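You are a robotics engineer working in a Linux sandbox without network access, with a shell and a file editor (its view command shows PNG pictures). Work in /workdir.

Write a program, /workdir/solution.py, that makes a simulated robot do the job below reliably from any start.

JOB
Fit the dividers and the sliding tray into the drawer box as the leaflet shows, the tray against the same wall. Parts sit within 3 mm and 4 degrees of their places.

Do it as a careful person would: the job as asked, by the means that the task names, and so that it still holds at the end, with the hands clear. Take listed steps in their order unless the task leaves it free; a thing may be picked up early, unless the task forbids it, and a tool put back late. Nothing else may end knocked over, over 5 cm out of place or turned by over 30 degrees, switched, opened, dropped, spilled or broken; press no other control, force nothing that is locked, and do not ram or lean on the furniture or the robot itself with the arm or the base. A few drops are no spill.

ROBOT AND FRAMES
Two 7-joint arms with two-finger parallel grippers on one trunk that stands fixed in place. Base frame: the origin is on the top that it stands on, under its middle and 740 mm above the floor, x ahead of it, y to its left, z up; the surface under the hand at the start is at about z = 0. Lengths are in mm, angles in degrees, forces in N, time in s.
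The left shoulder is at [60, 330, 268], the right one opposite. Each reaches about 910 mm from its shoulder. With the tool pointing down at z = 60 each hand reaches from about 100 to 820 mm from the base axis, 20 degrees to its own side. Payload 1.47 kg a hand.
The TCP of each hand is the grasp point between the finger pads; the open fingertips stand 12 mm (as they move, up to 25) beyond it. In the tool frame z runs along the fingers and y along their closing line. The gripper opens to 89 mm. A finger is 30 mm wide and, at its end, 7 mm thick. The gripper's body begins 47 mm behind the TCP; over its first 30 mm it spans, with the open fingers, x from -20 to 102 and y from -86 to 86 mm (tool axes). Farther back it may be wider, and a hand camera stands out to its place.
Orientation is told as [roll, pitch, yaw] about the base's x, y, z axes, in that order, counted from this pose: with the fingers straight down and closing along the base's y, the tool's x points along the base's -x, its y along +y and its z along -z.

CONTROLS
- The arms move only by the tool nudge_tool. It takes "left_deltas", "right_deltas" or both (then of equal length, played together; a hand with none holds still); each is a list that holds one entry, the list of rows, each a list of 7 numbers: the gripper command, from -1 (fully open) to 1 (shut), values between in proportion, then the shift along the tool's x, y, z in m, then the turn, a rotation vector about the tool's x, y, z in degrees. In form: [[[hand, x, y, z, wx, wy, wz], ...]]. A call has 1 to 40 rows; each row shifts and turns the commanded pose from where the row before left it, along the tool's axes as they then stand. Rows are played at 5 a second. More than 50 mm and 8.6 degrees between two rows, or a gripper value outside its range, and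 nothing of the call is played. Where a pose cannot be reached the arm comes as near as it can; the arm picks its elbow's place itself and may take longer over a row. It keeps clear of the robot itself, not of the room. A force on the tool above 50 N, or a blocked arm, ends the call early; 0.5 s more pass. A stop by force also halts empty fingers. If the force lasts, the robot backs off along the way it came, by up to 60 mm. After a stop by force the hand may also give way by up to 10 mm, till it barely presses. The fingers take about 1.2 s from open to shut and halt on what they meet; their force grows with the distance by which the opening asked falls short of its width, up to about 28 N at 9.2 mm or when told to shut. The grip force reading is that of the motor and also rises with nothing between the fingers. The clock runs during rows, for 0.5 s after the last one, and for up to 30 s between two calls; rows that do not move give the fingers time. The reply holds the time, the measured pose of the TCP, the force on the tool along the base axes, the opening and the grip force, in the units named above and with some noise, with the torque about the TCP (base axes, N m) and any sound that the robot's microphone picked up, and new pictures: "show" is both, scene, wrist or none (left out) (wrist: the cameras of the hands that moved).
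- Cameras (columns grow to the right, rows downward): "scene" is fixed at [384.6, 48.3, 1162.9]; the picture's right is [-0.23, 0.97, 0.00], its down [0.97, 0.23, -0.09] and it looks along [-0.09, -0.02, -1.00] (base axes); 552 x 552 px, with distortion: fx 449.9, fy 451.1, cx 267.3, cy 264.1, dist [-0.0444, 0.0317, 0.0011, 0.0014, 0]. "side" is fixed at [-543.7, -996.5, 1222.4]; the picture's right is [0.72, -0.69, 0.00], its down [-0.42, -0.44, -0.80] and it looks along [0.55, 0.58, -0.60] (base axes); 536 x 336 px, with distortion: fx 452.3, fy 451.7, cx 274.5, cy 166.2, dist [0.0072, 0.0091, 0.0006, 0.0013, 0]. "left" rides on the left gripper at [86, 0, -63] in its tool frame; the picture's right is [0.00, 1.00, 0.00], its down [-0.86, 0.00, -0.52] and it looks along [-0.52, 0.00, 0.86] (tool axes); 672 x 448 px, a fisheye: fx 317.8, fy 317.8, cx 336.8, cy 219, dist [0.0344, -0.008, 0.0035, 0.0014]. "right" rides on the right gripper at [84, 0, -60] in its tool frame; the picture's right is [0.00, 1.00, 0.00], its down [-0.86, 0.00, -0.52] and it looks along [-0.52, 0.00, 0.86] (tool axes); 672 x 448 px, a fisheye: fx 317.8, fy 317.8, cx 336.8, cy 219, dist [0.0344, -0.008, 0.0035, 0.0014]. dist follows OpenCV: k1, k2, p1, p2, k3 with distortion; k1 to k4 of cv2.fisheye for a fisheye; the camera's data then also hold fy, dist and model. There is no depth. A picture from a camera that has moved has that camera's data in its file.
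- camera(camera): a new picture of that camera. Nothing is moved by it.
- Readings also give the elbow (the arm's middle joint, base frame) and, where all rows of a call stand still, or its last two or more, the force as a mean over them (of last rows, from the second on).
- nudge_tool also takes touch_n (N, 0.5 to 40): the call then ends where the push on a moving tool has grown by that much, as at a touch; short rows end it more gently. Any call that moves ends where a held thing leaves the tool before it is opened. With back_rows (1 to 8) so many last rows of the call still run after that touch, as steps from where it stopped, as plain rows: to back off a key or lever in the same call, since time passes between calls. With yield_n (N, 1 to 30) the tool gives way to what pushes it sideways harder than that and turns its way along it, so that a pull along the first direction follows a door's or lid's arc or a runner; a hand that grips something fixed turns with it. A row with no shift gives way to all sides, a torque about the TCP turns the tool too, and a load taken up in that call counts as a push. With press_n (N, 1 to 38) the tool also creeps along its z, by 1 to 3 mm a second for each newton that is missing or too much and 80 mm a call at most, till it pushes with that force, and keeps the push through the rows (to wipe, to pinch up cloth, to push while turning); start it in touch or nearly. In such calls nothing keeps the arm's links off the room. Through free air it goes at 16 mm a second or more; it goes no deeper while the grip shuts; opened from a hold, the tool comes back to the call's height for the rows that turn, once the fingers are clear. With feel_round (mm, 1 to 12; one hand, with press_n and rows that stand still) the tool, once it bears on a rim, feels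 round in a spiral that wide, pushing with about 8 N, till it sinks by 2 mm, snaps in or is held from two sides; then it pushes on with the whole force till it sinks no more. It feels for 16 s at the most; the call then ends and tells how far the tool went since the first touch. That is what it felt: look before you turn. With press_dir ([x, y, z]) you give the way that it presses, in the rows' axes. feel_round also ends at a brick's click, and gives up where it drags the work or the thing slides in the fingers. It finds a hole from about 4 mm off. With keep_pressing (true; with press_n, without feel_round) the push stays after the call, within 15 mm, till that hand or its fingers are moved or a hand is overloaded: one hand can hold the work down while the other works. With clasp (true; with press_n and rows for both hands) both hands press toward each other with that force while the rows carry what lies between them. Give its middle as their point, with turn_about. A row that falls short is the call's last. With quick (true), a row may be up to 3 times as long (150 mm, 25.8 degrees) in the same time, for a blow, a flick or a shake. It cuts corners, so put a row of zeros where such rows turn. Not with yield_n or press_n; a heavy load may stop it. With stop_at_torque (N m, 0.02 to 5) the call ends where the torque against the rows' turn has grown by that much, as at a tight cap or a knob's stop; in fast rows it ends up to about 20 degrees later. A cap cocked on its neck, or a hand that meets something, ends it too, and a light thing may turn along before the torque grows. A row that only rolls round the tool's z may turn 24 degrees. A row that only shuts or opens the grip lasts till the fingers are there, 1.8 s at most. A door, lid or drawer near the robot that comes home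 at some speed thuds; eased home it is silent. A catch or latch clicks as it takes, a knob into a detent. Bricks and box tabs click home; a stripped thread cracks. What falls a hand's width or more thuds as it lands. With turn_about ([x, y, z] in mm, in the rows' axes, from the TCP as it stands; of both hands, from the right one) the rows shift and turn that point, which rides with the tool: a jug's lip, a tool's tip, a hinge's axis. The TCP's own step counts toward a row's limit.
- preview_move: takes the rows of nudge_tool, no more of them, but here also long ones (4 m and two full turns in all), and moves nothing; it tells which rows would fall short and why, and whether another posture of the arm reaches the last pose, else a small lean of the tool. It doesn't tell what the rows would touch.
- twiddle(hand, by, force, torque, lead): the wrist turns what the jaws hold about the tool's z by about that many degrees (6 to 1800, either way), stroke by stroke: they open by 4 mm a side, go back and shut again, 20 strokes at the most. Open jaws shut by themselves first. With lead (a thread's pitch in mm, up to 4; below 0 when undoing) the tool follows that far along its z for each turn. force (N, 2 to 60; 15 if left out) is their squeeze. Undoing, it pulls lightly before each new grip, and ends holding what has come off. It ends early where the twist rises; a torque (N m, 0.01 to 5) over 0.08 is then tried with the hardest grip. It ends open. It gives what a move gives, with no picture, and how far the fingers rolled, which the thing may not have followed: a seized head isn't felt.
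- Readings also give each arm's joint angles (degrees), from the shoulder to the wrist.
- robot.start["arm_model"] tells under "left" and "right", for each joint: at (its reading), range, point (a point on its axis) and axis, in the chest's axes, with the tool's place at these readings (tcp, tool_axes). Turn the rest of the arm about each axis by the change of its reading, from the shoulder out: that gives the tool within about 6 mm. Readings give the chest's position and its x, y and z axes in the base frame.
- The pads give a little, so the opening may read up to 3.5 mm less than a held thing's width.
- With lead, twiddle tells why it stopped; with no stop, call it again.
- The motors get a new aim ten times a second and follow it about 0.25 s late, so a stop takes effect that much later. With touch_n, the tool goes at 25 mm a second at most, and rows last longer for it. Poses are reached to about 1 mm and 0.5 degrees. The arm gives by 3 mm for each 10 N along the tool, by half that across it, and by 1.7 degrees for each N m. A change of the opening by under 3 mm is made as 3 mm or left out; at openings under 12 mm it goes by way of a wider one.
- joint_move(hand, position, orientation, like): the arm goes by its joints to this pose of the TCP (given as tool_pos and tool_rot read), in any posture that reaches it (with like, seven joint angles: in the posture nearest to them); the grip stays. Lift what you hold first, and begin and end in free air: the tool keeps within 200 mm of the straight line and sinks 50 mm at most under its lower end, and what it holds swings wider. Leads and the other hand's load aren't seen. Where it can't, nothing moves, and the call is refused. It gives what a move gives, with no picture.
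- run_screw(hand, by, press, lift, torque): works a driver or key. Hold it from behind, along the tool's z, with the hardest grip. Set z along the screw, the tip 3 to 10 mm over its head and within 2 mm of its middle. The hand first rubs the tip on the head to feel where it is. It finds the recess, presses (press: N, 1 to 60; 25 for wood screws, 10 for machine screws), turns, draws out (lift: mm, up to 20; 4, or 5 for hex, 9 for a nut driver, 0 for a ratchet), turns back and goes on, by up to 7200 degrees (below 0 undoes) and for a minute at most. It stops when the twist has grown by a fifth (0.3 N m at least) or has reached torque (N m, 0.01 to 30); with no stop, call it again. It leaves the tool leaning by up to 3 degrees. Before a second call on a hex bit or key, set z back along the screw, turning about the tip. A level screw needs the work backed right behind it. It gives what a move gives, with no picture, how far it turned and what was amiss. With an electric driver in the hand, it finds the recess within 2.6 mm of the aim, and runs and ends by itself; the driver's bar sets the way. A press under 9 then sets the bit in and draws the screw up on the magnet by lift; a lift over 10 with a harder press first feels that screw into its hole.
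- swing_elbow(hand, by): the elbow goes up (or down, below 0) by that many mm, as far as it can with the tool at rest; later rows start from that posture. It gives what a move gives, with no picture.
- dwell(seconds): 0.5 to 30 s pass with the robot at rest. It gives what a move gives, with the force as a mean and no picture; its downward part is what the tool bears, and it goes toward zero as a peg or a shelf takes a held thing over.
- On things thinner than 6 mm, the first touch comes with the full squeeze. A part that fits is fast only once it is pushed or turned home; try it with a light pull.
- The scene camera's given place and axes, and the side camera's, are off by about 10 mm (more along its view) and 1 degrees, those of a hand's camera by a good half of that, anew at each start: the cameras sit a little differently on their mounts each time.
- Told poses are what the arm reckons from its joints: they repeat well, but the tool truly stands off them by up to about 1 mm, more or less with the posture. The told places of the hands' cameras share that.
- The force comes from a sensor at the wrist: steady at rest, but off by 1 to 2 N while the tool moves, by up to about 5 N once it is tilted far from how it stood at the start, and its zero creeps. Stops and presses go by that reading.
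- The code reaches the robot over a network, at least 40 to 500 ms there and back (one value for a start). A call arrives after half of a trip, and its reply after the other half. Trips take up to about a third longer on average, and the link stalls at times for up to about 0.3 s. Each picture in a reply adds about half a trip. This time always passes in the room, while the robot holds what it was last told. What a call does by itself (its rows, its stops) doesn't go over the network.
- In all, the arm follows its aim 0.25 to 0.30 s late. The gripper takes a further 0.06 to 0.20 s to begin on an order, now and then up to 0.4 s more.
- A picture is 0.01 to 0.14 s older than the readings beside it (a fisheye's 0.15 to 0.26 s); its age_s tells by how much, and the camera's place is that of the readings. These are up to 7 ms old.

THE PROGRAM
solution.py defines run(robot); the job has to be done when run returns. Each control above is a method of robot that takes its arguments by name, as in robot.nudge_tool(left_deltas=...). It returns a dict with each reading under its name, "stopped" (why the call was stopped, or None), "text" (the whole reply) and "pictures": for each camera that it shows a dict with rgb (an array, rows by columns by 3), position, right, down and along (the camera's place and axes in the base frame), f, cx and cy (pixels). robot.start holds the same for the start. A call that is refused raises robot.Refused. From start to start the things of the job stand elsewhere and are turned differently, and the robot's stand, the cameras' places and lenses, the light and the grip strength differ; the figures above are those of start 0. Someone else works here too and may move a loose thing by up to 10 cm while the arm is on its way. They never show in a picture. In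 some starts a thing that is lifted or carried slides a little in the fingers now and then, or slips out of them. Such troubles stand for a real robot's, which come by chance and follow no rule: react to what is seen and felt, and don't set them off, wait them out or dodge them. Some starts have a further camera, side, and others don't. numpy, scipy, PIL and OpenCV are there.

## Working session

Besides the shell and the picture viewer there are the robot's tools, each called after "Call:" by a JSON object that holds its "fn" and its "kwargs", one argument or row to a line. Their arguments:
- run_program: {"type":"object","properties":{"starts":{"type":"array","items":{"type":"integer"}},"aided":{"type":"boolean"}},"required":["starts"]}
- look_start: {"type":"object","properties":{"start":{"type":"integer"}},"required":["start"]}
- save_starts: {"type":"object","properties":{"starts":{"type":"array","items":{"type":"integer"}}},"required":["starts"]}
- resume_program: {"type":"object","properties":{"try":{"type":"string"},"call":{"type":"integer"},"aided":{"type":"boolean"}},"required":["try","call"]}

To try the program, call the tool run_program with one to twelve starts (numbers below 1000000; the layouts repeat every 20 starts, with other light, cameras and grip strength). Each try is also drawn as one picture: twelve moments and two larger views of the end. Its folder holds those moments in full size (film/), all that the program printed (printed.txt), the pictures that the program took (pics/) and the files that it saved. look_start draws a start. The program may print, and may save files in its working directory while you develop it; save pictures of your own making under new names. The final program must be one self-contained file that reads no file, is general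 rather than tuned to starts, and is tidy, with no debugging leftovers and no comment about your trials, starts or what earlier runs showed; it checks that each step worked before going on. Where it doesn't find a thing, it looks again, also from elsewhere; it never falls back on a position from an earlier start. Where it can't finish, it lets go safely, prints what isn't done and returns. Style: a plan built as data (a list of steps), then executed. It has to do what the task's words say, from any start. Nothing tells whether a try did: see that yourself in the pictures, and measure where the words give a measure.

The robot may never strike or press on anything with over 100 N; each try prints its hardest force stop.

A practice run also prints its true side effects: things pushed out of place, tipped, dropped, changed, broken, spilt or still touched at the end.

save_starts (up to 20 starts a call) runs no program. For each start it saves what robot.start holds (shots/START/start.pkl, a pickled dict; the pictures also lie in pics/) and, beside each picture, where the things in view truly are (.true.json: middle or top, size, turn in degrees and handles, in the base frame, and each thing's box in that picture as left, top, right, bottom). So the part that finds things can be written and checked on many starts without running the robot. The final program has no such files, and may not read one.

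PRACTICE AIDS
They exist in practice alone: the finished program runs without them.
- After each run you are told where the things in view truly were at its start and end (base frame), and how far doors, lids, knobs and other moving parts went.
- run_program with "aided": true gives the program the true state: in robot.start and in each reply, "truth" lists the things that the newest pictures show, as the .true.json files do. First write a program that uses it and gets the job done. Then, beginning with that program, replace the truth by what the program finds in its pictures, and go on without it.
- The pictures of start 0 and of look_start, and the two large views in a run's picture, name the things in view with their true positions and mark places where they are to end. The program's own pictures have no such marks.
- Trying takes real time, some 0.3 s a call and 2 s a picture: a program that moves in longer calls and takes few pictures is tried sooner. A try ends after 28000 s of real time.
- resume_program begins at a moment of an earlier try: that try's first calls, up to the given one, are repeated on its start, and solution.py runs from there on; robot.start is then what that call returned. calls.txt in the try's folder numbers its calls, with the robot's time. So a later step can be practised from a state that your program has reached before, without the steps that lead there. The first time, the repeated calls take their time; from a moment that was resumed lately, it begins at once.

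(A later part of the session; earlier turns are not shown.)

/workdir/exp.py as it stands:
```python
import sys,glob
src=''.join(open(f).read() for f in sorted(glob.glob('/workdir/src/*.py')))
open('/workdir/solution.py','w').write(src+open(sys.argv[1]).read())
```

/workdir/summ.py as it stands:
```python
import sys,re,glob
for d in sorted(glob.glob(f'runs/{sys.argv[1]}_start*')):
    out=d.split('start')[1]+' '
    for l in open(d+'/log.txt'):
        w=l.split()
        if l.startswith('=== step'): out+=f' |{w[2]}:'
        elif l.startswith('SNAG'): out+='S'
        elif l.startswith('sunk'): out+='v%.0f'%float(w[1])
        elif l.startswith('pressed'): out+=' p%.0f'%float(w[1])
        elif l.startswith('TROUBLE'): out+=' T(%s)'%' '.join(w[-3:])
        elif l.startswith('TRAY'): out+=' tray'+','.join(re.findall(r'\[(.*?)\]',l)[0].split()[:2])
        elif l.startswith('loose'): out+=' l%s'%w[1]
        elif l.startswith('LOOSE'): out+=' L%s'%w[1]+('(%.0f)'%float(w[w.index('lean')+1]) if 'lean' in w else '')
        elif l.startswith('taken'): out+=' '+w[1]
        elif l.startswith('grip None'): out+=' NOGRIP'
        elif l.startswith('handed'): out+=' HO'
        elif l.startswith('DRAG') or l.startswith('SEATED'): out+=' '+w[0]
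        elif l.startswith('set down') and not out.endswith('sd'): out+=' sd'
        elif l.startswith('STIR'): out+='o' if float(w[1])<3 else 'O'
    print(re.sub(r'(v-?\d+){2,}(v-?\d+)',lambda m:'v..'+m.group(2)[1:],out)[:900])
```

Call:
{"fn": "run_program", "kwargs": {
  "starts": [177,178,179,180,181,182,183,184,185],
  "aided": true
}}

```text
start 177: the program ran to its end; ended at 611 s after 267 calls; force stops 0; side effects: none; picture: runs/028_start177/film.png
truly, at the start (base frame, mm): long divider middle [371.0, 193.0, 35.0], turned 0.0 degrees; long divider middle [371.0, 301.0, 35.0], turned 0.0 degrees; cross divider middle [371.0, 121.0, 35.0], turned 0.0 degrees; cross divider middle [371.0, 157.0, 35.0], turned 0.0 degrees; cross divider middle [371.0, 229.0, 35.0], turned 0.0 degrees; cross divider middle [371.0, 265.0, 35.0], turned 0.0 degrees; sliding tray middle [327.0, -317.0, 30.0], turned 91.0 degrees; tray divider middle [301.0, -414.0, 27.0], turned 0.0 degrees; tray divider middle [441.0, -414.0, 27.0], turned 0.0 degrees; tray divider middle [371.0, -454.0, 27.0], turned 0.0 degrees; drawer leaflet middle [643.0, -358.0, 133.0], turned -89.0 degrees; drawer box middle [371.0, -76.0, 62.0], turned -90.0 degrees; drawer kit board middle [371.0, -76.0, 13.0], turned -90.0 degrees; carton leaflet middle [676.0, 95.0, 133.0], turned 90.0 degrees
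truly, at the end (base frame, mm): long divider middle [341.0, -76.0, 43.0], turned -90.0 degrees; long divider middle [421.0, -76.0, 43.0], turned -90.0 degrees; cross divider middle [381.0, -48.0, 43.0], turned 0.0 degrees; cross divider middle [380.0, 8.0, 43.0], turned 0.0 degrees; cross divider middle [381.0, -160.0, 43.0], turned 0.0 degrees; cross divider middle [381.0, -104.0, 43.0], turned 0.0 degrees; sliding tray middle [327.0, -317.0, 30.0], turned 91.0 degrees; tray divider middle [301.0, -414.0, 27.0], turned 0.0 degrees; tray divider middle [441.0, -414.0, 27.0], turned 0.0 degrees; tray divider middle [371.0, -454.0, 27.0], turned 0.0 degrees; drawer leaflet middle [643.0, -358.0, 133.0], turned -89.0 degrees
mode 2
Trouble: the part slipped out of the fingers
Trouble: the loose cross divider has to wait till the others are out of its way
Trouble: the part slipped out of the fingers

clock 611.1

start 178: the program ran to its end; ended at 811 s after 362 calls; force stops 0; side effects: none; picture: runs/028_start178/film.png
truly, at the start (base frame, mm): long divider middle [371.0, 293.0, 35.0], turned 0.0 degrees; long divider middle [371.0, 401.0, 35.0], turned 0.0 degrees; cross divider middle [371.0, 221.0, 35.0], turned 0.0 degrees; cross divider middle [371.0, 257.0, 35.0], turned 0.0 degrees; cross divider middle [371.0, 329.0, 35.0], turned 0.0 degrees; cross divider middle [371.0, 365.0, 35.0], turned 0.0 degrees; sliding tray middle [371.0, -221.0, 30.0], turned -90.0 degrees; tray divider middle [301.0, -314.0, 27.0], turned 0.0 degrees; tray divider middle [441.0, -314.0, 27.0], turned 0.0 degrees; tray divider middle [371.0, -354.0, 27.0], turned 0.0 degrees; drawer box middle [371.0, 24.0, 62.0], turned -90.0 degrees; drawer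 kit board middle [371.0, 24.0, 13.0], turned -90.0 degrees; carton leaflet middle [676.0, 195.0, 133.0], turned 90.0 degrees; drawer leaflet middle [643.0, -303.0, 133.0], turned -90.0 degrees
truly, at the end (base frame, mm): long divider middle [341.0, 24.0, 43.0], turned -90.0 degrees; long divider middle [421.0, 24.0, 43.0], turned -90.0 degrees; cross divider middle [381.0, 108.0, 43.0], turned 0.0 degrees; cross divider middle [381.0, -60.0, 43.0], turned 0.0 degrees; cross divider middle [381.0, -4.0, 43.0], turned 0.0 degrees; cross divider middle [381.0, 52.0, 43.0], turned 0.0 degrees; sliding tray middle [381.0, 112.0, 83.0], turned -90.0 degrees; tray divider middle [324.0, 113.0, 85.0], turned 90.0 degrees; tray divider middle [382.0, 113.0, 85.0], turned 90.0 degrees; tray divider middle [440.0, 113.0, 85.0], turned 90.0 degrees; drawer leaflet middle [643.0, -303.0, 133.0], turned -90.0 degrees
mode 4
Trouble: there is no room at the middle of the sliding tray

clock 811.1

start 179: the program ran to its end; ended at 562 s after 259 calls; force stops 0; side effects: none; picture: runs/028_start179/film.png
truly, at the start (base frame, mm): long divider middle [371.0, 293.0, 35.0], turned 0.0 degrees; long divider middle [371.0, 401.0, 35.0], turned 0.0 degrees; cross divider middle [371.0, 221.0, 35.0], turned 0.0 degrees; cross divider middle [371.0, 257.0, 35.0], turned 0.0 degrees; cross divider middle [371.0, 329.0, 35.0], turned 0.0 degrees; cross divider middle [371.0, 365.0, 35.0], turned 0.0 degrees; sliding tray middle [371.0, -221.0, 30.0], turned -90.0 degrees; tray divider middle [301.0, -314.0, 27.0], turned 0.0 degrees; tray divider middle [441.0, -314.0, 27.0], turned 0.0 degrees; tray divider middle [371.0, -354.0, 27.0], turned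 0.0 degrees; drawer box middle [371.0, 24.0, 62.0], turned -90.0 degrees; drawer kit board middle [371.0, 24.0, 13.0], turned -90.0 degrees; carton leaflet middle [676.0, 195.0, 133.0], turned 90.0 degrees; drawer leaflet middle [653.0, -283.0, 133.0], turned -89.0 degrees
truly, at the end (base frame, mm): long divider middle [341.0, 24.0, 43.0], turned -90.0 degrees; long divider middle [421.0, 24.0, 43.0], turned -90.0 degrees; cross divider middle [381.0, 108.0, 43.0], turned 0.0 degrees; cross divider middle [381.0, -59.0, 43.0], turned 0.0 degrees; cross divider middle [381.0, -4.0, 43.0], turned 0.0 degrees; cross divider middle [382.0, 53.0, 43.0], turned 0.0 degrees; sliding tray middle [371.0, -221.0, 30.0], turned -90.0 degrees; tray divider middle [301.0, -314.0, 27.0], turned 0.0 degrees; tray divider middle [441.0, -314.0, 27.0], turned 0.0 degrees; tray divider middle [371.0, -354.0, 27.0], turned 0.0 degrees; drawer leaflet middle [653.0, -283.0, 133.0], turned -89.0 degrees
mode 2
Trouble: the part slipped out of the fingers
Trouble: the part slipped out of the fingers
Trouble: the part slipped out of the fingers
Trouble: the left hand was stopped

clock 561.8

start 180: the program ran to its end; ended at 850 s after 294 calls; force stops 0; side effects: none; picture: runs/028_start180/film.png
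truly, at the start (base frame, mm): long divider middle [371.0, 393.0, 35.0], turned 0.0 degrees; long divider middle [371.0, 501.0, 35.0], turned 0.0 degrees; cross divider middle [371.0, 321.0, 35.0], turned 0.0 degrees; cross divider middle [371.0, 357.0, 35.0], turned 0.0 degrees; cross divider middle [371.0, 429.0, 35.0], turned 0.0 degrees; cross divider middle [371.0, 465.0, 35.0], turned 0.0 degrees; sliding tray middle [371.0, -121.0, 30.0], turned -90.0 degrees; tray divider middle [301.0, -214.0, 27.0], turned 0.0 degrees; tray divider middle [441.0, -214.0, 27.0], turned 0.0 degrees; tray divider middle [371.0, -254.0, 27.0], turned 0.0 degrees; drawer box middle [371.0, 124.0, 62.0], turned -90.0 degrees; drawer leaflet middle [639.0, -222.0, 133.0], turned -91.0 degrees; drawer kit board middle [371.0, 124.0, 13.0], turned -90.0 degrees; carton leaflet middle [676.0, 295.0, 133.0], turned 90.0 degrees
truly, at the end (base frame, mm): long divider middle [341.0, 124.0, 43.0], turned -90.0 degrees; long divider middle [421.0, 124.0, 43.0], turned -90.0 degrees; cross divider middle [381.0, 152.0, 43.0], turned 0.0 degrees; cross divider middle [381.0, 208.0, 43.0], turned 0.0 degrees; cross divider middle [381.0, 40.0, 43.0], turned 0.0 degrees; cross divider middle [381.0, 96.0, 43.0], turned 0.0 degrees; sliding tray middle [371.0, -121.0, 30.0], turned -90.0 degrees; tray divider middle [301.0, -214.0, 27.0], turned 0.0 degrees; tray divider middle [441.0, -214.0, 27.0], turned 0.0 degrees; tray divider middle [371.0, -254.0, 27.0], turned 0.0 degrees; drawer box middle [371.0, 124.0, 62.0], turned -90.0 degrees; drawer leaflet middle [639.0, -222.0, 133.0], turned -91.0 degrees; drawer kit board middle [371.0, 124.0, 13.0], turned -90.0 degrees; carton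 leaflet middle [676.0, 295.0, 133.0], turned 90.0 degrees
mode 2
Trouble: the part slipped out of the fingers
Trouble: the loose cross divider has to wait till the others are out of its way
Trouble: the part slipped out of the fingers
Trouble: the fingers did not get down round the cross divider

clock 849.9

start 181: the program ran to its end; ended at 583 s after 262 calls; force stops 0; side effects: none; picture: runs/028_start181/film.png
truly, at the start (base frame, mm): long divider middle [371.0, 293.0, 35.0], turned 0.0 degrees; long divider middle [371.0, 401.0, 35.0], turned 0.0 degrees; cross divider middle [371.0, 221.0, 35.0], turned 0.0 degrees; cross divider middle [371.0, 257.0, 35.0], turned 0.0 degrees; cross divider middle [371.0, 329.0, 35.0], turned 0.0 degrees; cross divider middle [371.0, 365.0, 35.0], turned 0.0 degrees; sliding tray middle [371.0, -221.0, 30.0], turned -90.0 degrees; tray divider middle [301.0, -314.0, 27.0], turned 0.0 degrees; tray divider middle [441.0, -314.0, 27.0], turned 0.0 degrees; tray divider middle [371.0, -354.0, 27.0], turned 0.0 degrees; drawer box middle [371.0, 24.0, 62.0], turned -90.0 degrees; drawer kit board middle [371.0, 24.0, 13.0], turned -90.0 degrees; drawer leaflet middle [654.0, -298.0, 133.0], turned -91.0 degrees; carton leaflet middle [676.0, 195.0, 133.0], turned 90.0 degrees
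truly, at the end (base frame, mm): long divider middle [341.0, 24.0, 43.0], turned -90.0 degrees; long divider middle [421.0, 24.0, 43.0], turned -90.0 degrees; cross divider middle [381.0, 108.0, 43.0], turned 0.0 degrees; cross divider middle [381.0, -60.0, 43.0], turned 0.0 degrees; cross divider middle [381.0, -4.0, 43.0], turned 0.0 degrees; cross divider middle [382.0, 52.0, 43.0], turned 0.0 degrees; sliding tray middle [371.0, -221.0, 30.0], turned -90.0 degrees; tray divider middle [301.0, -314.0, 27.0], turned 0.0 degrees; tray divider middle [441.0, -314.0, 27.0], turned 0.0 degrees; tray divider middle [371.0, -354.0, 27.0], turned 0.0 degrees; drawer leaflet middle [654.0, -298.0, 133.0], turned -91.0 degrees
mode 2
Trouble: the part slipped out of the fingers
Trouble: the part slipped out of the fingers
Trouble: the part slipped out of the fingers

clock 583.3

start 182: the program ran to its end; ended at 799 s after 312 calls; force stops 0; side effects: none; picture: runs/028_start182/film.png
truly, at the start (base frame, mm): long divider middle [371.0, 343.0, 35.0], turned 0.0 degrees; long divider middle [371.0, 451.0, 35.0], turned 0.0 degrees; cross divider middle [371.0, 271.0, 35.0], turned 0.0 degrees; cross divider middle [371.0, 307.0, 35.0], turned 0.0 degrees; cross divider middle [371.0, 379.0, 35.0], turned 0.0 degrees; cross divider middle [371.0, 415.0, 35.0], turned 0.0 degrees; sliding tray middle [371.0, -171.0, 30.0], turned -90.0 degrees; tray divider middle [301.0, -264.0, 27.0], turned 0.0 degrees; tray divider middle [441.0, -264.0, 27.0], turned 0.0 degrees; tray divider middle [371.0, -304.0, 27.0], turned 0.0 degrees; drawer box middle [371.0, 74.0, 62.0], turned -90.0 degrees; drawer kit board middle [371.0, 74.0, 13.0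], turned -90.0 degrees; carton leaflet middle [676.0, 245.0, 133.0], turned 90.0 degrees; drawer leaflet middle [656.0, -278.0, 133.0], turned -91.0 degrees
truly, at the end (base frame, mm): long divider middle [341.0, 73.0, 43.0], turned -90.0 degrees; long divider middle [421.0, 73.0, 43.0], turned -90.0 degrees; cross divider middle [381.0, 101.0, 43.0], turned 0.0 degrees; cross divider middle [381.0, 157.0, 43.0], turned 180.0 degrees; cross divider middle [381.0, -11.0, 43.0], turned 0.0 degrees; cross divider middle [381.0, 45.0, 43.0], turned 0.0 degrees; sliding tray middle [371.0, -171.0, 30.0], turned -90.0 degrees; tray divider middle [301.0, -264.0, 27.0], turned 0.0 degrees; tray divider middle [441.0, -264.0, 27.0], turned 0.0 degrees; tray divider middle [371.0, -304.0, 27.0], turned 0.0 degrees; drawer leaflet middle [656.0, -278.0, 133.0], turned -91.0 degrees
mode 2
Trouble: the part slipped out of the fingers
Trouble: the loose cross divider has to wait till the others are out of its way
Trouble: the part slipped out of the fingers

clock 798.9

start 183: the program ran to its end; ended at 720 s after 309 calls; force stops 0; side effects: none; picture: runs/028_start183/film.png
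truly, at the start (base frame, mm): long divider middle [371.0, 193.0, 35.0], turned 0.0 degrees; long divider middle [371.0, 301.0, 35.0], turned 0.0 degrees; cross divider middle [371.0, 121.0, 35.0], turned 0.0 degrees; cross divider middle [371.0, 157.0, 35.0], turned 0.0 degrees; cross divider middle [371.0, 229.0, 35.0], turned 0.0 degrees; cross divider middle [371.0, 265.0, 35.0], turned 0.0 degrees; sliding tray middle [371.0, -321.0, 30.0], turned -90.0 degrees; tray divider middle [301.0, -414.0, 27.0], turned 0.0 degrees; tray divider middle [441.0, -414.0, 27.0], turned 0.0 degrees; tray divider middle [371.0, -454.0, 27.0], turned 0.0 degrees; drawer box middle [371.0, -76.0, 62.0], turned -90.0 degrees; drawer leaflet middle [648.0, -405.0, 133.0], turned -88.0 degrees; drawer kit board middle [371.0, -76.0, 13.0], turned -90.0 degrees; carton leaflet middle [676.0, 95.0, 133.0], turned 90.0 degrees
truly, at the end (base frame, mm): long divider middle [341.0, -76.0, 43.0], turned -90.0 degrees; long divider middle [421.0, -76.0, 43.0], turned -90.0 degrees; cross divider middle [381.0, 8.0, 43.0], turned 0.0 degrees; cross divider middle [381.0, -160.0, 43.0], turned 0.0 degrees; cross divider middle [381.0, -104.0, 43.0], turned 0.0 degrees; cross divider middle [381.0, -48.0, 43.0], turned 0.0 degrees; sliding tray middle [371.0, -321.0, 30.0], turned -90.0 degrees; tray divider middle [301.0, -414.0, 27.0], turned 0.0 degrees; tray divider middle [441.0, -414.0, 27.0], turned 0.0 degrees; tray divider middle [371.0, -454.0, 27.0], turned 0.0 degrees; drawer leaflet middle [648.0, -405.0, 133.0], turned -88.0 degrees
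mode 2
Trouble: the part slipped out of the fingers
Trouble: the part slipped out of the fingers
Trouble: the part slipped out of the fingers

clock 719.9

start 184: the program ran to its end; ended at 981 s after 348 calls; force stops 0; side effects: none; picture: runs/028_start184/film.png
truly, at the start (base frame, mm): long divider middle [371.0, 293.0, 35.0], turned 0.0 degrees; long divider middle [371.0, 401.0, 35.0], turned 0.0 degrees; cross divider middle [371.0, 221.0, 35.0], turned 0.0 degrees; cross divider middle [371.0, 257.0, 35.0], turned 0.0 degrees; cross divider middle [371.0, 329.0, 35.0], turned 0.0 degrees; cross divider middle [371.0, 365.0, 35.0], turned 0.0 degrees; sliding tray middle [371.0, -221.0, 30.0], turned -90.0 degrees; tray divider middle [301.0, -314.0, 27.0], turned 0.0 degrees; tray divider middle [441.0, -314.0, 27.0], turned 0.0 degrees; tray divider middle [371.0, -354.0, 27.0], turned 0.0 degrees; drawer box middle [371.0, 24.0, 62.0], turned -90.0 degrees; drawer kit board middle [371.0, 24.0, 13.0], turned -90.0 degrees; carton leaflet middle [676.0, 195.0, 133.0], turned 90.0 degrees; drawer leaflet middle [645.0, -311.0, 133.0], turned -91.0 degrees
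truly, at the end (base frame, mm): long divider middle [341.0, 24.0, 43.0], turned -90.0 degrees; long divider middle [421.0, 24.0, 43.0], turned -90.0 degrees; cross divider middle [381.0, 51.0, 43.0], turned 0.0 degrees; cross divider middle [381.0, 108.0, 43.0], turned -180.0 degrees; cross divider middle [381.0, -60.0, 43.0], turned 0.0 degrees; cross divider middle [381.0, -4.0, 43.0], turned 0.0 degrees; sliding tray middle [371.0, -221.0, 30.0], turned -90.0 degrees; tray divider middle [301.0, -314.0, 27.0], turned 0.0 degrees; tray divider middle [441.0, -314.0, 27.0], turned 0.0 degrees; tray divider middle [371.0, -354.0, 27.0], turned 0.0 degrees; drawer leaflet middle [645.0, -311.0, 133.0], turned -91.0 degrees
mode 2
Trouble: the part slipped out of the fingers
Trouble: the loose cross divider has to wait till the others are out of its way
Trouble: the part slipped out of the fingers

clock 980.6

start 185: the program ran to its end; ended at 926 s after 365 calls; force stops 0; side effects: none; picture: runs/028_start185/film.png
truly, at the start (base frame, mm): long divider middle [371.0, 343.0, 35.0], turned 0.0 degrees; long divider middle [371.0, 451.0, 35.0], turned 0.0 degrees; cross divider middle [371.0, 271.0, 35.0], turned 0.0 degrees; cross divider middle [371.0, 307.0, 35.0], turned 0.0 degrees; cross divider middle [371.0, 379.0, 35.0], turned 0.0 degrees; cross divider middle [371.0, 415.0, 35.0], turned 0.0 degrees; sliding tray middle [371.0, -171.0, 30.0], turned -90.0 degrees; tray divider middle [301.0, -264.0, 27.0], turned 0.0 degrees; tray divider middle [441.0, -264.0, 27.0], turned 0.0 degrees; tray divider middle [371.0, -304.0, 27.0], turned 0.0 degrees; drawer box middle [371.0, 74.0, 62.0], turned -90.0 degrees; drawer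 kit board middle [371.0, 74.0, 13.0], turned -90.0 degrees; drawer leaflet middle [644.0, -263.0, 133.0], turned -89.0 degrees; carton leaflet middle [676.0, 245.0, 133.0], turned 90.0 degrees
truly, at the end (base frame, mm): long divider middle [341.0, 74.0, 43.0], turned -90.0 degrees; long divider middle [421.0, 74.0, 43.0], turned -90.0 degrees; cross divider middle [381.0, 158.0, 43.0], turned 0.0 degrees; cross divider middle [381.0, -10.0, 43.0], turned 0.0 degrees; cross divider middle [381.0, 47.0, 43.0], turned -180.0 degrees; cross divider middle [381.0, 102.0, 43.0], turned 0.0 degrees; sliding tray middle [371.0, -171.0, 30.0], turned -90.0 degrees; tray divider middle [301.0, -264.0, 27.0], turned 0.0 degrees; tray divider middle [441.0, -264.0, 27.0], turned 0.0 degrees; tray divider middle [371.0, -304.0, 27.0], turned 0.0 degrees; drawer leaflet middle [644.0, -263.0, 133.0], turned -89.0 degrees
mode 2
Trouble: the part slipped out of the fingers
Trouble: the part slipped out of the fingers
Trouble: the part slipped out of the fingers

clock 925.7
```

```bash
cd /workdir && python3 summ.py 028 && ls runs/028_start178 runs/028_start178/film | head -40
```

```text
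177  |0:v-0 p-1 |1:v-0 p-1 |2: T(of the fingers) l0.37 L0.59(2) NOGRIP T(of its way)v20v-0 p-1 |3: T(of the fingers) SEATED p-1 |4:v0 p-0 |5: l0.30 l0.54 L0.62(1) top sd l0.64 L0.70(1) topv0 p-1
178  |0:v-0 p-1 |1:v-0 p-1 |2:v20v-0 p-1 |3:v0 p-1 |4:v20v0 p-0 |5:v1 p-1 |6: T(the sliding tray) l0.77 L0.74(0) top sd l0.73 L0.78(0) topv-0 tray-0.02,-0.44 |7:v0 p-1 |8:v0 p-1 |9:v4v0 p-1 |10: tray0.52,-0.01
179  |0:v0 p-1 |1:ov0 p-1 |2: T(of the fingers) l0.73 L0.77(14) top sd l0.73 L0.75(0) topv..5 p-1 |3: T(of the fingers) SEATED p-1 |4:v20v-0 p-0 |5: T(of the fingers) T(hand was stopped)v-0 p-1
180  |0:v0 p-1 |1:v..4 p-1 |2: T(of the fingers) l0.46 L0.54(2) NOGRIP T(of its way)v20v0 p-1 |3: T(of the fingers) SEATED p-1 |4: T(the cross divider) l0.59 L0.52(2) topv1 p-1 |5: l0.36 L0.35(49) l0.64 L0.66(0) top sd l0.70 L0.69(1) topv-0 p-1
181  |0:v-0 p-1 |1:v-0 p-1 |2: T(of the fingers)v20v0 p-1 |3: T(of the fingers) l0.63 L0.77(14) top sd l0.71 L0.66(0) topv0 p-1 |4:v-0 p-1 |5: T(of the fingers)v0 p-1
182  |0:v-0 p-1 |1:oov-0 p-1 |2: T(of the fingers) l0.42 L0.52(55) NOGRIP T(of its way)v..-0 p-2 |3: T(of the fingers) SEATED p-2 |4:ov1 p-2 |5: l0.34 L0.39(86) l0.73 L0.75(89) NOGRIP DRAG l0.88 L0.86(90) edges HO sd l0.71 L0.70(0) topv0 p-1
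183  |0:v-0 p-1 |1:v0 p-1 |2: T(of the fingers)v21v0 p-1 |3: T(of the fingers) l0.73 L0.76(13) top sd l0.67 L0.69(0) topv-0 p-1 |4:v-0 p-1 |5: T(of the fingers) l0.72 L0.72(13) top sd l0.68 L0.68(0) topv-1 p-1
184  |0:v0 p-1 |1:v0 p-1 |2: T(of the fingers) l0.50 L0.47(65) top l0.54 L0.50(74) NOGRIP T(of its way)v20v-0 p-1 |3: T(of the fingers) l0.63 L0.69(0) topv-0 p-1 |4:v-1 p-1 |5: l0.33 l0.72 L0.69(89) NOGRIP DRAG l0.88 L0.87(90) edges HO sd l0.67 L0.70(1) topov22v1 p-0
185  |0:v-0 p-0 |1:v-0 p-0 |2: T(of the fingers) l0.74 L0.76(13) top sd l0.70 L0.72(1) topv-1 p-0 |3: T(of the fingers) l0.83 L0.80(90) edges HO sd l0.66 L0.71(1) topv-0 p-1 |4:v20v0 p-0 |5: T(of the fingers) l0.70 L0.76(13) top sd l0.69 L0.71(0) topv-0 p-1
runs/028_start178:
calls.txt
film
film.png
log.txt
pics
printed.txt
solution.py

runs/028_start178/film:
00_0s.png
01_39s.png
02_61s.png
03_103s.png
04_146s.png
05_182s.png
06_253s.png
07_318s.png
08_443s.png
09_644s.png
10_714s.png
11_811s.png
```

```bash
cd /workdir && sed -i 's/^MODES = .*/MODES = (0, 1, 3, 3, 3)/' ex/e26.py && python3 exp.py ex/e26.py && tail -3 solution.py
```

```text
        robot.fuse = None
    job.busy.park(); log_end(job)
MODES = (0, 1, 3, 3, 3)
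```

Call:
{"fn": "run_program", "kwargs": {
  "starts": [186,187,188,189,190,191,192,193,194,195],
  "aided": true
}}

```text
start 186: the program ran to its end; ended at 1181 s after 500 calls; force stops 0; side effects: none; picture: runs/029_start186/film.png
truly, at the start (base frame, mm): long divider middle [371.0, 293.0, 35.0], turned 0.0 degrees; long divider middle [371.0, 401.0, 35.0], turned 0.0 degrees; cross divider middle [371.0, 221.0, 35.0], turned 0.0 degrees; cross divider middle [371.0, 257.0, 35.0], turned 0.0 degrees; cross divider middle [371.0, 329.0, 35.0], turned 0.0 degrees; cross divider middle [371.0, 365.0, 35.0], turned 0.0 degrees; sliding tray middle [371.0, -221.0, 30.0], turned -90.0 degrees; tray divider middle [301.0, -314.0, 27.0], turned 0.0 degrees; tray divider middle [441.0, -314.0, 27.0], turned 0.0 degrees; tray divider middle [371.0, -354.0, 27.0], turned 0.0 degrees; drawer box middle [371.0, 24.0, 62.0], turned -90.0 degrees; drawer kit board middle [371.0, 24.0, 13.0], turned -90.0 degrees; drawer leaflet middle [652.0, -313.0, 133.0], turned -89.0 degrees; carton leaflet middle [676.0, 195.0, 133.0], turned 90.0 degrees
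truly, at the end (base frame, mm): long divider middle [341.0, 24.0, 43.0], turned -90.0 degrees; long divider middle [421.0, 24.0, 43.0], turned -90.0 degrees; cross divider middle [381.0, 108.0, 43.0], turned 0.0 degrees; cross divider middle [381.0, -60.0, 43.0], turned 0.0 degrees; cross divider middle [381.0, -4.0, 43.0], turned 0.0 degrees; cross divider middle [381.0, 52.0, 43.0], turned 0.0 degrees; sliding tray middle [382.0, 112.0, 83.0], turned -90.0 degrees; tray divider middle [324.0, 113.0, 85.0], turned 90.0 degrees; tray divider middle [382.0, 112.0, 85.0], turned 90.0 degrees; tray divider middle [440.0, 113.0, 85.0], turned 90.0 degrees; drawer leaflet middle [652.0, -313.0, 133.0], turned -89.0 degrees
mode 3
Trouble: the part slipped out of the fingers
Trouble: the part slipped out of the fingers
Trouble: the part slipped out of the fingers
Trouble: the part slipped out of the fingers
Trouble: there is no room at the middle of the tray divider

clock 1181.3

start 187: the program ran to its end; ended at 1054 s after 469 calls; force stops 0; side effects: none; picture: runs/029_start187/film.png
truly, at the start (base frame, mm): long divider middle [371.0, 343.0, 35.0], turned 0.0 degrees; long divider middle [371.0, 451.0, 35.0], turned 0.0 degrees; cross divider middle [371.0, 271.0, 35.0], turned 0.0 degrees; cross divider middle [371.0, 307.0, 35.0], turned 0.0 degrees; cross divider middle [371.0, 379.0, 35.0], turned 0.0 degrees; cross divider middle [371.0, 415.0, 35.0], turned 0.0 degrees; sliding tray middle [371.0, -171.0, 30.0], turned -90.0 degrees; tray divider middle [301.0, -264.0, 27.0], turned 0.0 degrees; tray divider middle [441.0, -264.0, 27.0], turned 0.0 degrees; tray divider middle [371.0, -304.0, 27.0], turned 0.0 degrees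; drawer box middle [371.0, 74.0, 62.0], turned -90.0 degrees; drawer kit board middle [371.0, 74.0, 13.0], turned -90.0 degrees; drawer leaflet middle [649.0, -270.0, 133.0], turned -90.0 degrees
truly, at the end (base frame, mm): long divider middle [341.0, 74.0, 43.0], turned -90.0 degrees; long divider middle [421.0, 74.0, 43.0], turned -90.0 degrees; cross divider middle [381.0, 159.0, 43.0], turned 0.0 degrees; cross divider middle [381.0, -10.0, 43.0], turned 0.0 degrees; cross divider middle [381.0, 47.0, 43.0], turned 0.0 degrees; cross divider middle [381.0, 102.0, 43.0], turned 0.0 degrees; sliding tray middle [382.0, 162.0, 83.0], turned -90.0 degrees; tray divider middle [325.0, 163.0, 85.0], turned 90.0 degrees; tray divider middle [382.0, 162.0, 85.0], turned 90.0 degrees; tray divider middle [440.0, 163.0, 85.0], turned 90.0 degrees; drawer leaflet middle [649.0, -270.0, 133.0], turned -90.0 degrees
mode 3
Trouble: the part slipped out of the fingers
Trouble: the part slipped out of the fingers
Trouble: the part slipped out of the fingers
Trouble: the part slipped out of the fingers
Trouble: the grip on the tray divider is not right

clock 1054.3

start 188: the program ran to its end; ended at 1199 s after 520 calls; force stops 0; side effects: none; picture: runs/029_start188/film.png
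truly, at the start (base frame, mm): long divider middle [371.0, 293.0, 35.0], turned 0.0 degrees; long divider middle [371.0, 401.0, 35.0], turned 0.0 degrees; cross divider middle [371.0, 221.0, 35.0], turned 0.0 degrees; cross divider middle [371.0, 257.0, 35.0], turned 0.0 degrees; cross divider middle [371.0, 329.0, 35.0], turned 0.0 degrees; cross divider middle [371.0, 365.0, 35.0], turned 0.0 degrees; sliding tray middle [371.0, -221.0, 30.0], turned -90.0 degrees; tray divider middle [301.0, -314.0, 27.0], turned 0.0 degrees; tray divider middle [441.0, -314.0, 27.0], turned 0.0 degrees; tray divider middle [371.0, -354.0, 27.0], turned 0.0 degrees; drawer box middle [371.0, 24.0, 62.0], turned -90.0 degrees; drawer kit board middle [371.0, 24.0, 13.0], turned -90.0 degrees; drawer leaflet middle [640.0, -324.0, 133.0], turned -89.0 degrees
truly, at the end (base frame, mm): long divider middle [341.0, 24.0, 43.0], turned -90.0 degrees; long divider middle [421.0, 25.0, 43.0], turned -90.0 degrees; cross divider middle [381.0, 109.0, 43.0], turned 0.0 degrees; cross divider middle [381.0, -59.0, 43.0], turned 0.0 degrees; cross divider middle [381.0, -4.0, 43.0], turned 0.0 degrees; cross divider middle [381.0, 53.0, 43.0], turned 0.0 degrees; sliding tray middle [382.0, 113.0, 83.0], turned -90.0 degrees; tray divider middle [383.0, 113.0, 85.0], turned 90.0 degrees; tray divider middle [324.0, 113.0, 85.0], turned 90.0 degrees; tray divider middle [441.0, 113.0, 85.0], turned 90.0 degrees; drawer leaflet middle [640.0, -324.0, 133.0], turned -89.0 degrees
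mode 3
Trouble: the part slipped out of the fingers
Trouble: the part slipped out of the fingers
Trouble: the part slipped out of the fingers
Trouble: the part slipped out of the fingers
Trouble: there is no room at the middle of the tray divider

clock 1198.8

start 189: the program ran to its end; ended at 1171 s after 472 calls; force stops 0; side effects: none; picture: runs/029_start189/film.png
truly, at the start (base frame, mm): long divider middle [371.0, 293.0, 35.0], turned 0.0 degrees; long divider middle [371.0, 401.0, 35.0], turned 0.0 degrees; cross divider middle [371.0, 221.0, 35.0], turned 0.0 degrees; cross divider middle [371.0, 257.0, 35.0], turned 0.0 degrees; cross divider middle [371.0, 329.0, 35.0], turned 0.0 degrees; cross divider middle [371.0, 365.0, 35.0], turned 0.0 degrees; sliding tray middle [371.0, -221.0, 30.0], turned -90.0 degrees; tray divider middle [301.0, -314.0, 27.0], turned 0.0 degrees; tray divider middle [441.0, -314.0, 27.0], turned 0.0 degrees; tray divider middle [371.0, -354.0, 27.0], turned 0.0 degrees; drawer box middle [371.0, 24.0, 62.0], turned -90.0 degrees; drawer kit board middle [371.0, 24.0, 13.0], turned -90.0 degrees; carton leaflet middle [676.0, 195.0, 133.0], turned 90.0 degrees; drawer leaflet middle [652.0, -306.0, 133.0], turned -91.0 degrees
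truly, at the end (base frame, mm): long divider middle [341.0, 24.0, 43.0], turned -90.0 degrees; long divider middle [421.0, 24.0, 43.0], turned -90.0 degrees; cross divider middle [381.0, 108.0, 43.0], turned 0.0 degrees; cross divider middle [381.0, -60.0, 43.0], turned 0.0 degrees; cross divider middle [381.0, -4.0, 43.0], turned 0.0 degrees; cross divider middle [381.0, 52.0, 43.0], turned 0.0 degrees; sliding tray middle [381.0, 112.0, 83.0], turned -90.0 degrees; tray divider middle [323.0, 113.0, 85.0], turned 90.0 degrees; tray divider middle [381.0, 112.0, 85.0], turned 90.0 degrees; tray divider middle [439.0, 112.0, 85.0], turned 90.0 degrees; drawer leaflet middle [652.0, -306.0, 133.0], turned -91.0 degrees
mode 3
Trouble: the part slipped out of the fingers
Trouble: the part slipped out of the fingers
Trouble: the part slipped out of the fingers
Trouble: the part slipped out of the fingers

clock 1170.4

start 190: the program ran to its end; ended at 1271 s after 560 calls; force stops 0; side effects: none; picture: runs/029_start190/film.png
truly, at the start (base frame, mm): long divider middle [371.0, 243.0, 35.0], turned 0.0 degrees; long divider middle [371.0, 351.0, 35.0], turned 0.0 degrees; cross divider middle [371.0, 171.0, 35.0], turned 0.0 degrees; cross divider middle [371.0, 207.0, 35.0], turned 0.0 degrees; cross divider middle [371.0, 279.0, 35.0], turned 0.0 degrees; cross divider middle [371.0, 315.0, 35.0], turned 0.0 degrees; sliding tray middle [371.0, -271.0, 30.0], turned -90.0 degrees; tray divider middle [301.0, -364.0, 27.0], turned 0.0 degrees; tray divider middle [441.0, -364.0, 27.0], turned 0.0 degrees; tray divider middle [371.0, -404.0, 27.0], turned 0.0 degrees; drawer box middle [371.0, -26.0, 62.0], turned -90.0 degrees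; drawer kit board middle [371.0, -26.0, 13.0], turned -90.0 degrees; carton leaflet middle [676.0, 145.0, 133.0], turned 90.0 degrees; drawer leaflet middle [659.0, -362.0, 133.0], turned -89.0 degrees
truly, at the end (base frame, mm): long divider middle [341.0, -26.0, 43.0], turned -90.0 degrees; long divider middle [421.0, -26.0, 43.0], turned -90.0 degrees; cross divider middle [381.0, 58.0, 43.0], turned 0.0 degrees; cross divider middle [381.0, -110.0, 43.0], turned 0.0 degrees; cross divider middle [381.0, -53.0, 43.0], turned 0.0 degrees; cross divider middle [381.0, 2.0, 43.0], turned 0.0 degrees; sliding tray middle [382.0, 62.0, 83.0], turned -90.0 degrees; tray divider middle [324.0, 62.0, 85.0], turned 90.0 degrees; tray divider middle [382.0, 63.0, 85.0], turned 90.0 degrees; tray divider middle [440.0, 62.0, 85.0], turned 90.0 degrees; drawer leaflet middle [659.0, -362.0, 133.0], turned -89.0 degrees
mode 3
Trouble: the part slipped out of the fingers
Trouble: the part slipped out of the fingers
Trouble: the part slipped out of the fingers
Trouble: the part slipped out of the fingers

clock 1271.2

start 191: the program ran to its end; ended at 970 s after 461 calls; force stops 0; side effects: none; picture: runs/029_start191/film.png
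truly, at the start (base frame, mm): long divider middle [371.0, 293.0, 35.0], turned 0.0 degrees; long divider middle [371.0, 401.0, 35.0], turned 0.0 degrees; cross divider middle [371.0, 221.0, 35.0], turned 0.0 degrees; cross divider middle [371.0, 257.0, 35.0], turned 0.0 degrees; cross divider middle [371.0, 329.0, 35.0], turned 0.0 degrees; cross divider middle [371.0, 365.0, 35.0], turned 0.0 degrees; sliding tray middle [371.0, -221.0, 30.0], turned -90.0 degrees; tray divider middle [301.0, -314.0, 27.0], turned 0.0 degrees; tray divider middle [441.0, -314.0, 27.0], turned 0.0 degrees; tray divider middle [371.0, -354.0, 27.0], turned 0.0 degrees; drawer box middle [371.0, 24.0, 62.0], turned -90.0 degrees; drawer kit board middle [371.0, 24.0, 13.0], turned -90.0 degrees; drawer leaflet middle [652.0, -325.0, 133.0], turned -92.0 degrees; carton leaflet middle [676.0, 195.0, 133.0], turned 90.0 degrees
truly, at the end (base frame, mm): long divider middle [341.0, 24.0, 43.0], turned -90.0 degrees; long divider middle [421.0, 25.0, 43.0], turned -90.0 degrees; cross divider middle [381.0, 108.0, 43.0], turned 0.0 degrees; cross divider middle [381.0, -60.0, 43.0], turned 0.0 degrees; cross divider middle [381.0, -4.0, 43.0], turned 0.0 degrees; cross divider middle [381.0, 52.0, 43.0], turned 0.0 degrees; sliding tray middle [382.0, 112.0, 83.0], turned -90.0 degrees; tray divider middle [382.0, 113.0, 85.0], turned 90.0 degrees; tray divider middle [324.0, 113.0, 85.0], turned 90.0 degrees; tray divider middle [440.0, 113.0, 85.0], turned 90.0 degrees; drawer leaflet middle [652.0, -325.0, 133.0], turned -92.0 degrees
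mode 3
Trouble: the part slipped out of the fingers
Trouble: the part slipped out of the fingers
Trouble: the part slipped out of the fingers
Trouble: the grip on the tray divider is not right

clock 970.1

start 192: the program ran to its end; ended at 1103 s after 441 calls; force stops 0; side effects: none; picture: runs/029_start192/film.png
truly, at the start (base frame, mm): long divider middle [371.0, 243.0, 35.0], turned 0.0 degrees; long divider middle [371.0, 351.0, 35.0], turned 0.0 degrees; cross divider middle [371.0, 171.0, 35.0], turned 0.0 degrees; cross divider middle [371.0, 207.0, 35.0], turned 0.0 degrees; cross divider middle [371.0, 279.0, 35.0], turned 0.0 degrees; cross divider middle [371.0, 315.0, 35.0], turned 0.0 degrees; sliding tray middle [371.0, -271.0, 30.0], turned -90.0 degrees; tray divider middle [301.0, -364.0, 27.0], turned 0.0 degrees; tray divider middle [441.0, -364.0, 27.0], turned 0.0 degrees; tray divider middle [371.0, -404.0, 27.0], turned 0.0 degrees; drawer box middle [371.0, -26.0, 62.0], turned -90.0 degrees; drawer leaflet middle [643.0, -344.0, 133.0], turned -90.0 degrees; drawer kit board middle [371.0, -26.0, 13.0], turned -90.0 degrees; carton leaflet middle [676.0, 145.0, 133.0], turned 90.0 degrees
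truly, at the end (base frame, mm): long divider middle [341.0, -26.0, 43.0], turned -90.0 degrees; long divider middle [421.0, -26.0, 43.0], turned -90.0 degrees; cross divider middle [381.0, 58.0, 43.0], turned 0.0 degrees; cross divider middle [381.0, -110.0, 43.0], turned 0.0 degrees; cross divider middle [381.0, -54.0, 43.0], turned 0.0 degrees; cross divider middle [381.0, 2.0, 43.0], turned 0.0 degrees; sliding tray middle [381.0, 62.0, 83.0], turned -90.0 degrees; tray divider middle [323.0, 62.0, 85.0], turned 90.0 degrees; tray divider middle [381.0, 62.0, 85.0], turned 90.0 degrees; tray divider middle [439.0, 62.0, 85.0], turned 90.0 degrees; drawer leaflet middle [643.0, -344.0, 133.0], turned -90.0 degrees
mode 3
Trouble: the part slipped out of the fingers
Trouble: the part slipped out of the fingers
Trouble: the part slipped out of the fingers
Trouble: the part slipped out of the fingers

clock 1103.1

start 193: the program ran to its end; ended at 753 s after 225 calls; force stops 0; side effects: none; picture: runs/029_start193/film.png
truly, at the start (base frame, mm): long divider middle [371.0, 293.0, 35.0], turned 0.0 degrees; long divider middle [371.0, 401.0, 35.0], turned 0.0 degrees; cross divider middle [371.0, 221.0, 35.0], turned 0.0 degrees; cross divider middle [371.0, 257.0, 35.0], turned 0.0 degrees; cross divider middle [371.0, 329.0, 35.0], turned 0.0 degrees; cross divider middle [371.0, 365.0, 35.0], turned 0.0 degrees; sliding tray middle [371.0, -221.0, 30.0], turned -90.0 degrees; tray divider middle [301.0, -314.0, 27.0], turned 0.0 degrees; tray divider middle [441.0, -314.0, 27.0], turned 0.0 degrees; tray divider middle [371.0, -354.0, 27.0], turned 0.0 degrees; drawer box middle [371.0, 24.0, 62.0], turned -90.0 degrees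; drawer kit board middle [371.0, 24.0, 13.0], turned -90.0 degrees; carton leaflet middle [676.0, 195.0, 133.0], turned 90.0 degrees; drawer leaflet middle [648.0, -315.0, 133.0], turned -91.0 degrees
truly, at the end (base frame, mm): long divider middle [341.0, 24.0, 43.0], turned -90.0 degrees; long divider middle [421.0, 25.0, 43.0], turned 90.0 degrees; cross divider middle [371.0, 221.0, 35.0], turned 0.0 degrees; cross divider middle [371.0, 257.0, 35.0], turned 0.0 degrees; cross divider middle [371.0, 329.0, 35.0], turned 0.0 degrees; cross divider middle [371.0, 366.0, 35.0], turned 0.0 degrees; sliding tray middle [371.0, -221.0, 30.0], turned -90.0 degrees; tray divider middle [301.0, -314.0, 27.0], turned 0.0 degrees; tray divider middle [441.0, -314.0, 27.0], turned 0.0 degrees; tray divider middle [371.0, -354.0, 27.0], turned 0.0 degrees; drawer leaflet middle [648.0, -315.0, 133.0], turned -91.0 degrees
mode 1
Trouble: the part slipped out of the fingers
Trouble: the left hand was stopped
Trouble: the part slipped out of the fingers

clock 752.8

start 194: the program ran to its end; ended at 191 s after 92 calls; force stops 0; side effects: none; picture: runs/029_start194/film.png
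truly, at the start (base frame, mm): long divider middle [371.0, 293.0, 35.0], turned 0.0 degrees; long divider middle [371.0, 401.0, 35.0], turned 0.0 degrees; cross divider middle [371.0, 221.0, 35.0], turned 0.0 degrees; cross divider middle [371.0, 257.0, 35.0], turned 0.0 degrees; cross divider middle [371.0, 329.0, 35.0], turned 0.0 degrees; cross divider middle [371.0, 365.0, 35.0], turned 0.0 degrees; sliding tray middle [371.0, -221.0, 30.0], turned -90.0 degrees; tray divider middle [301.0, -314.0, 27.0], turned 0.0 degrees; tray divider middle [441.0, -314.0, 27.0], turned 0.0 degrees; tray divider middle [371.0, -354.0, 27.0], turned 0.0 degrees; drawer box middle [371.0, 24.0, 62.0], turned -90.0 degrees; drawer leaflet middle [644.0, -305.0, 133.0], turned -89.0 degrees; drawer kit board middle [371.0, 24.0, 13.0], turned -90.0 degrees; carton leaflet middle [676.0, 195.0, 133.0], turned 90.0 degrees
truly, at the end (base frame, mm): long divider middle [341.0, 25.0, 43.0], turned -90.0 degrees; long divider middle [420.0, 23.0, 43.0], turned -90.0 degrees; cross divider middle [371.0, 221.0, 35.0], turned 0.0 degrees; cross divider middle [371.0, 257.0, 35.0], turned 0.0 degrees; cross divider middle [371.0, 329.0, 35.0], turned 0.0 degrees; cross divider middle [371.0, 365.0, 35.0], turned 0.0 degrees; sliding tray middle [371.0, -221.0, 30.0], turned -90.0 degrees; tray divider middle [301.0, -314.0, 27.0], turned 0.0 degrees; tray divider middle [441.0, -314.0, 27.0], turned 0.0 degrees; tray divider middle [371.0, -354.0, 27.0], turned 0.0 degrees; drawer leaflet middle [644.0, -305.0, 133.0], turned -89.0 degrees
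mode 1
Trouble: the part slipped out of the fingers
Trouble: the part slipped out of the fingers

clock 191.3

start 195: the program ran to its end; ended at 1234 s after 500 calls; force stops 0; side effects: none; picture: runs/029_start195/film.png
truly, at the start (base frame, mm): long divider middle [371.0, 393.0, 35.0], turned 0.0 degrees; long divider middle [371.0, 501.0, 35.0], turned 0.0 degrees; cross divider middle [371.0, 321.0, 35.0], turned 0.0 degrees; cross divider middle [371.0, 357.0, 35.0], turned 0.0 degrees; cross divider middle [371.0, 429.0, 35.0], turned 0.0 degrees; cross divider middle [371.0, 465.0, 35.0], turned 0.0 degrees; sliding tray middle [371.0, -121.0, 30.0], turned -90.0 degrees; tray divider middle [301.0, -214.0, 27.0], turned 0.0 degrees; tray divider middle [441.0, -214.0, 27.0], turned 0.0 degrees; tray divider middle [371.0, -254.0, 27.0], turned 0.0 degrees; drawer box middle [371.0, 124.0, 62.0], turned -90.0 degrees; drawer kit board middle [371.0, 124.0, 13.0], turned -90.0 degrees; carton leaflet middle [676.0, 295.0, 133.0], turned 90.0 degrees
truly, at the end (base frame, mm): long divider middle [341.0, 124.0, 43.0], turned -90.0 degrees; long divider middle [421.0, 124.0, 43.0], turned -90.0 degrees; cross divider middle [381.0, 208.0, 43.0], turned 0.0 degrees; cross divider middle [381.0, 40.0, 43.0], turned 0.0 degrees; cross divider middle [381.0, 96.0, 43.0], turned 0.0 degrees; cross divider middle [381.0, 152.0, 43.0], turned 0.0 degrees; sliding tray middle [382.0, 212.0, 83.0], turned -90.0 degrees; tray divider middle [323.0, 213.0, 85.0], turned 90.0 degrees; tray divider middle [382.0, 213.0, 85.0], turned 90.0 degrees; tray divider middle [440.0, 213.0, 85.0], turned 90.0 degrees; drawer box middle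 [371.0, 124.0, 62.0], turned -90.0 degrees; drawer kit board middle [371.0, 124.0, 13.0], turned -90.0 degrees; carton leaflet middle [676.0, 295.0, 133.0], turned 90.0 degrees
mode 3
Trouble: the part slipped out of the fingers
Trouble: the part slipped out of the fingers
Trouble: the part slipped out of the fingers
Trouble: the part slipped out of the fingers

clock 1233.9
```

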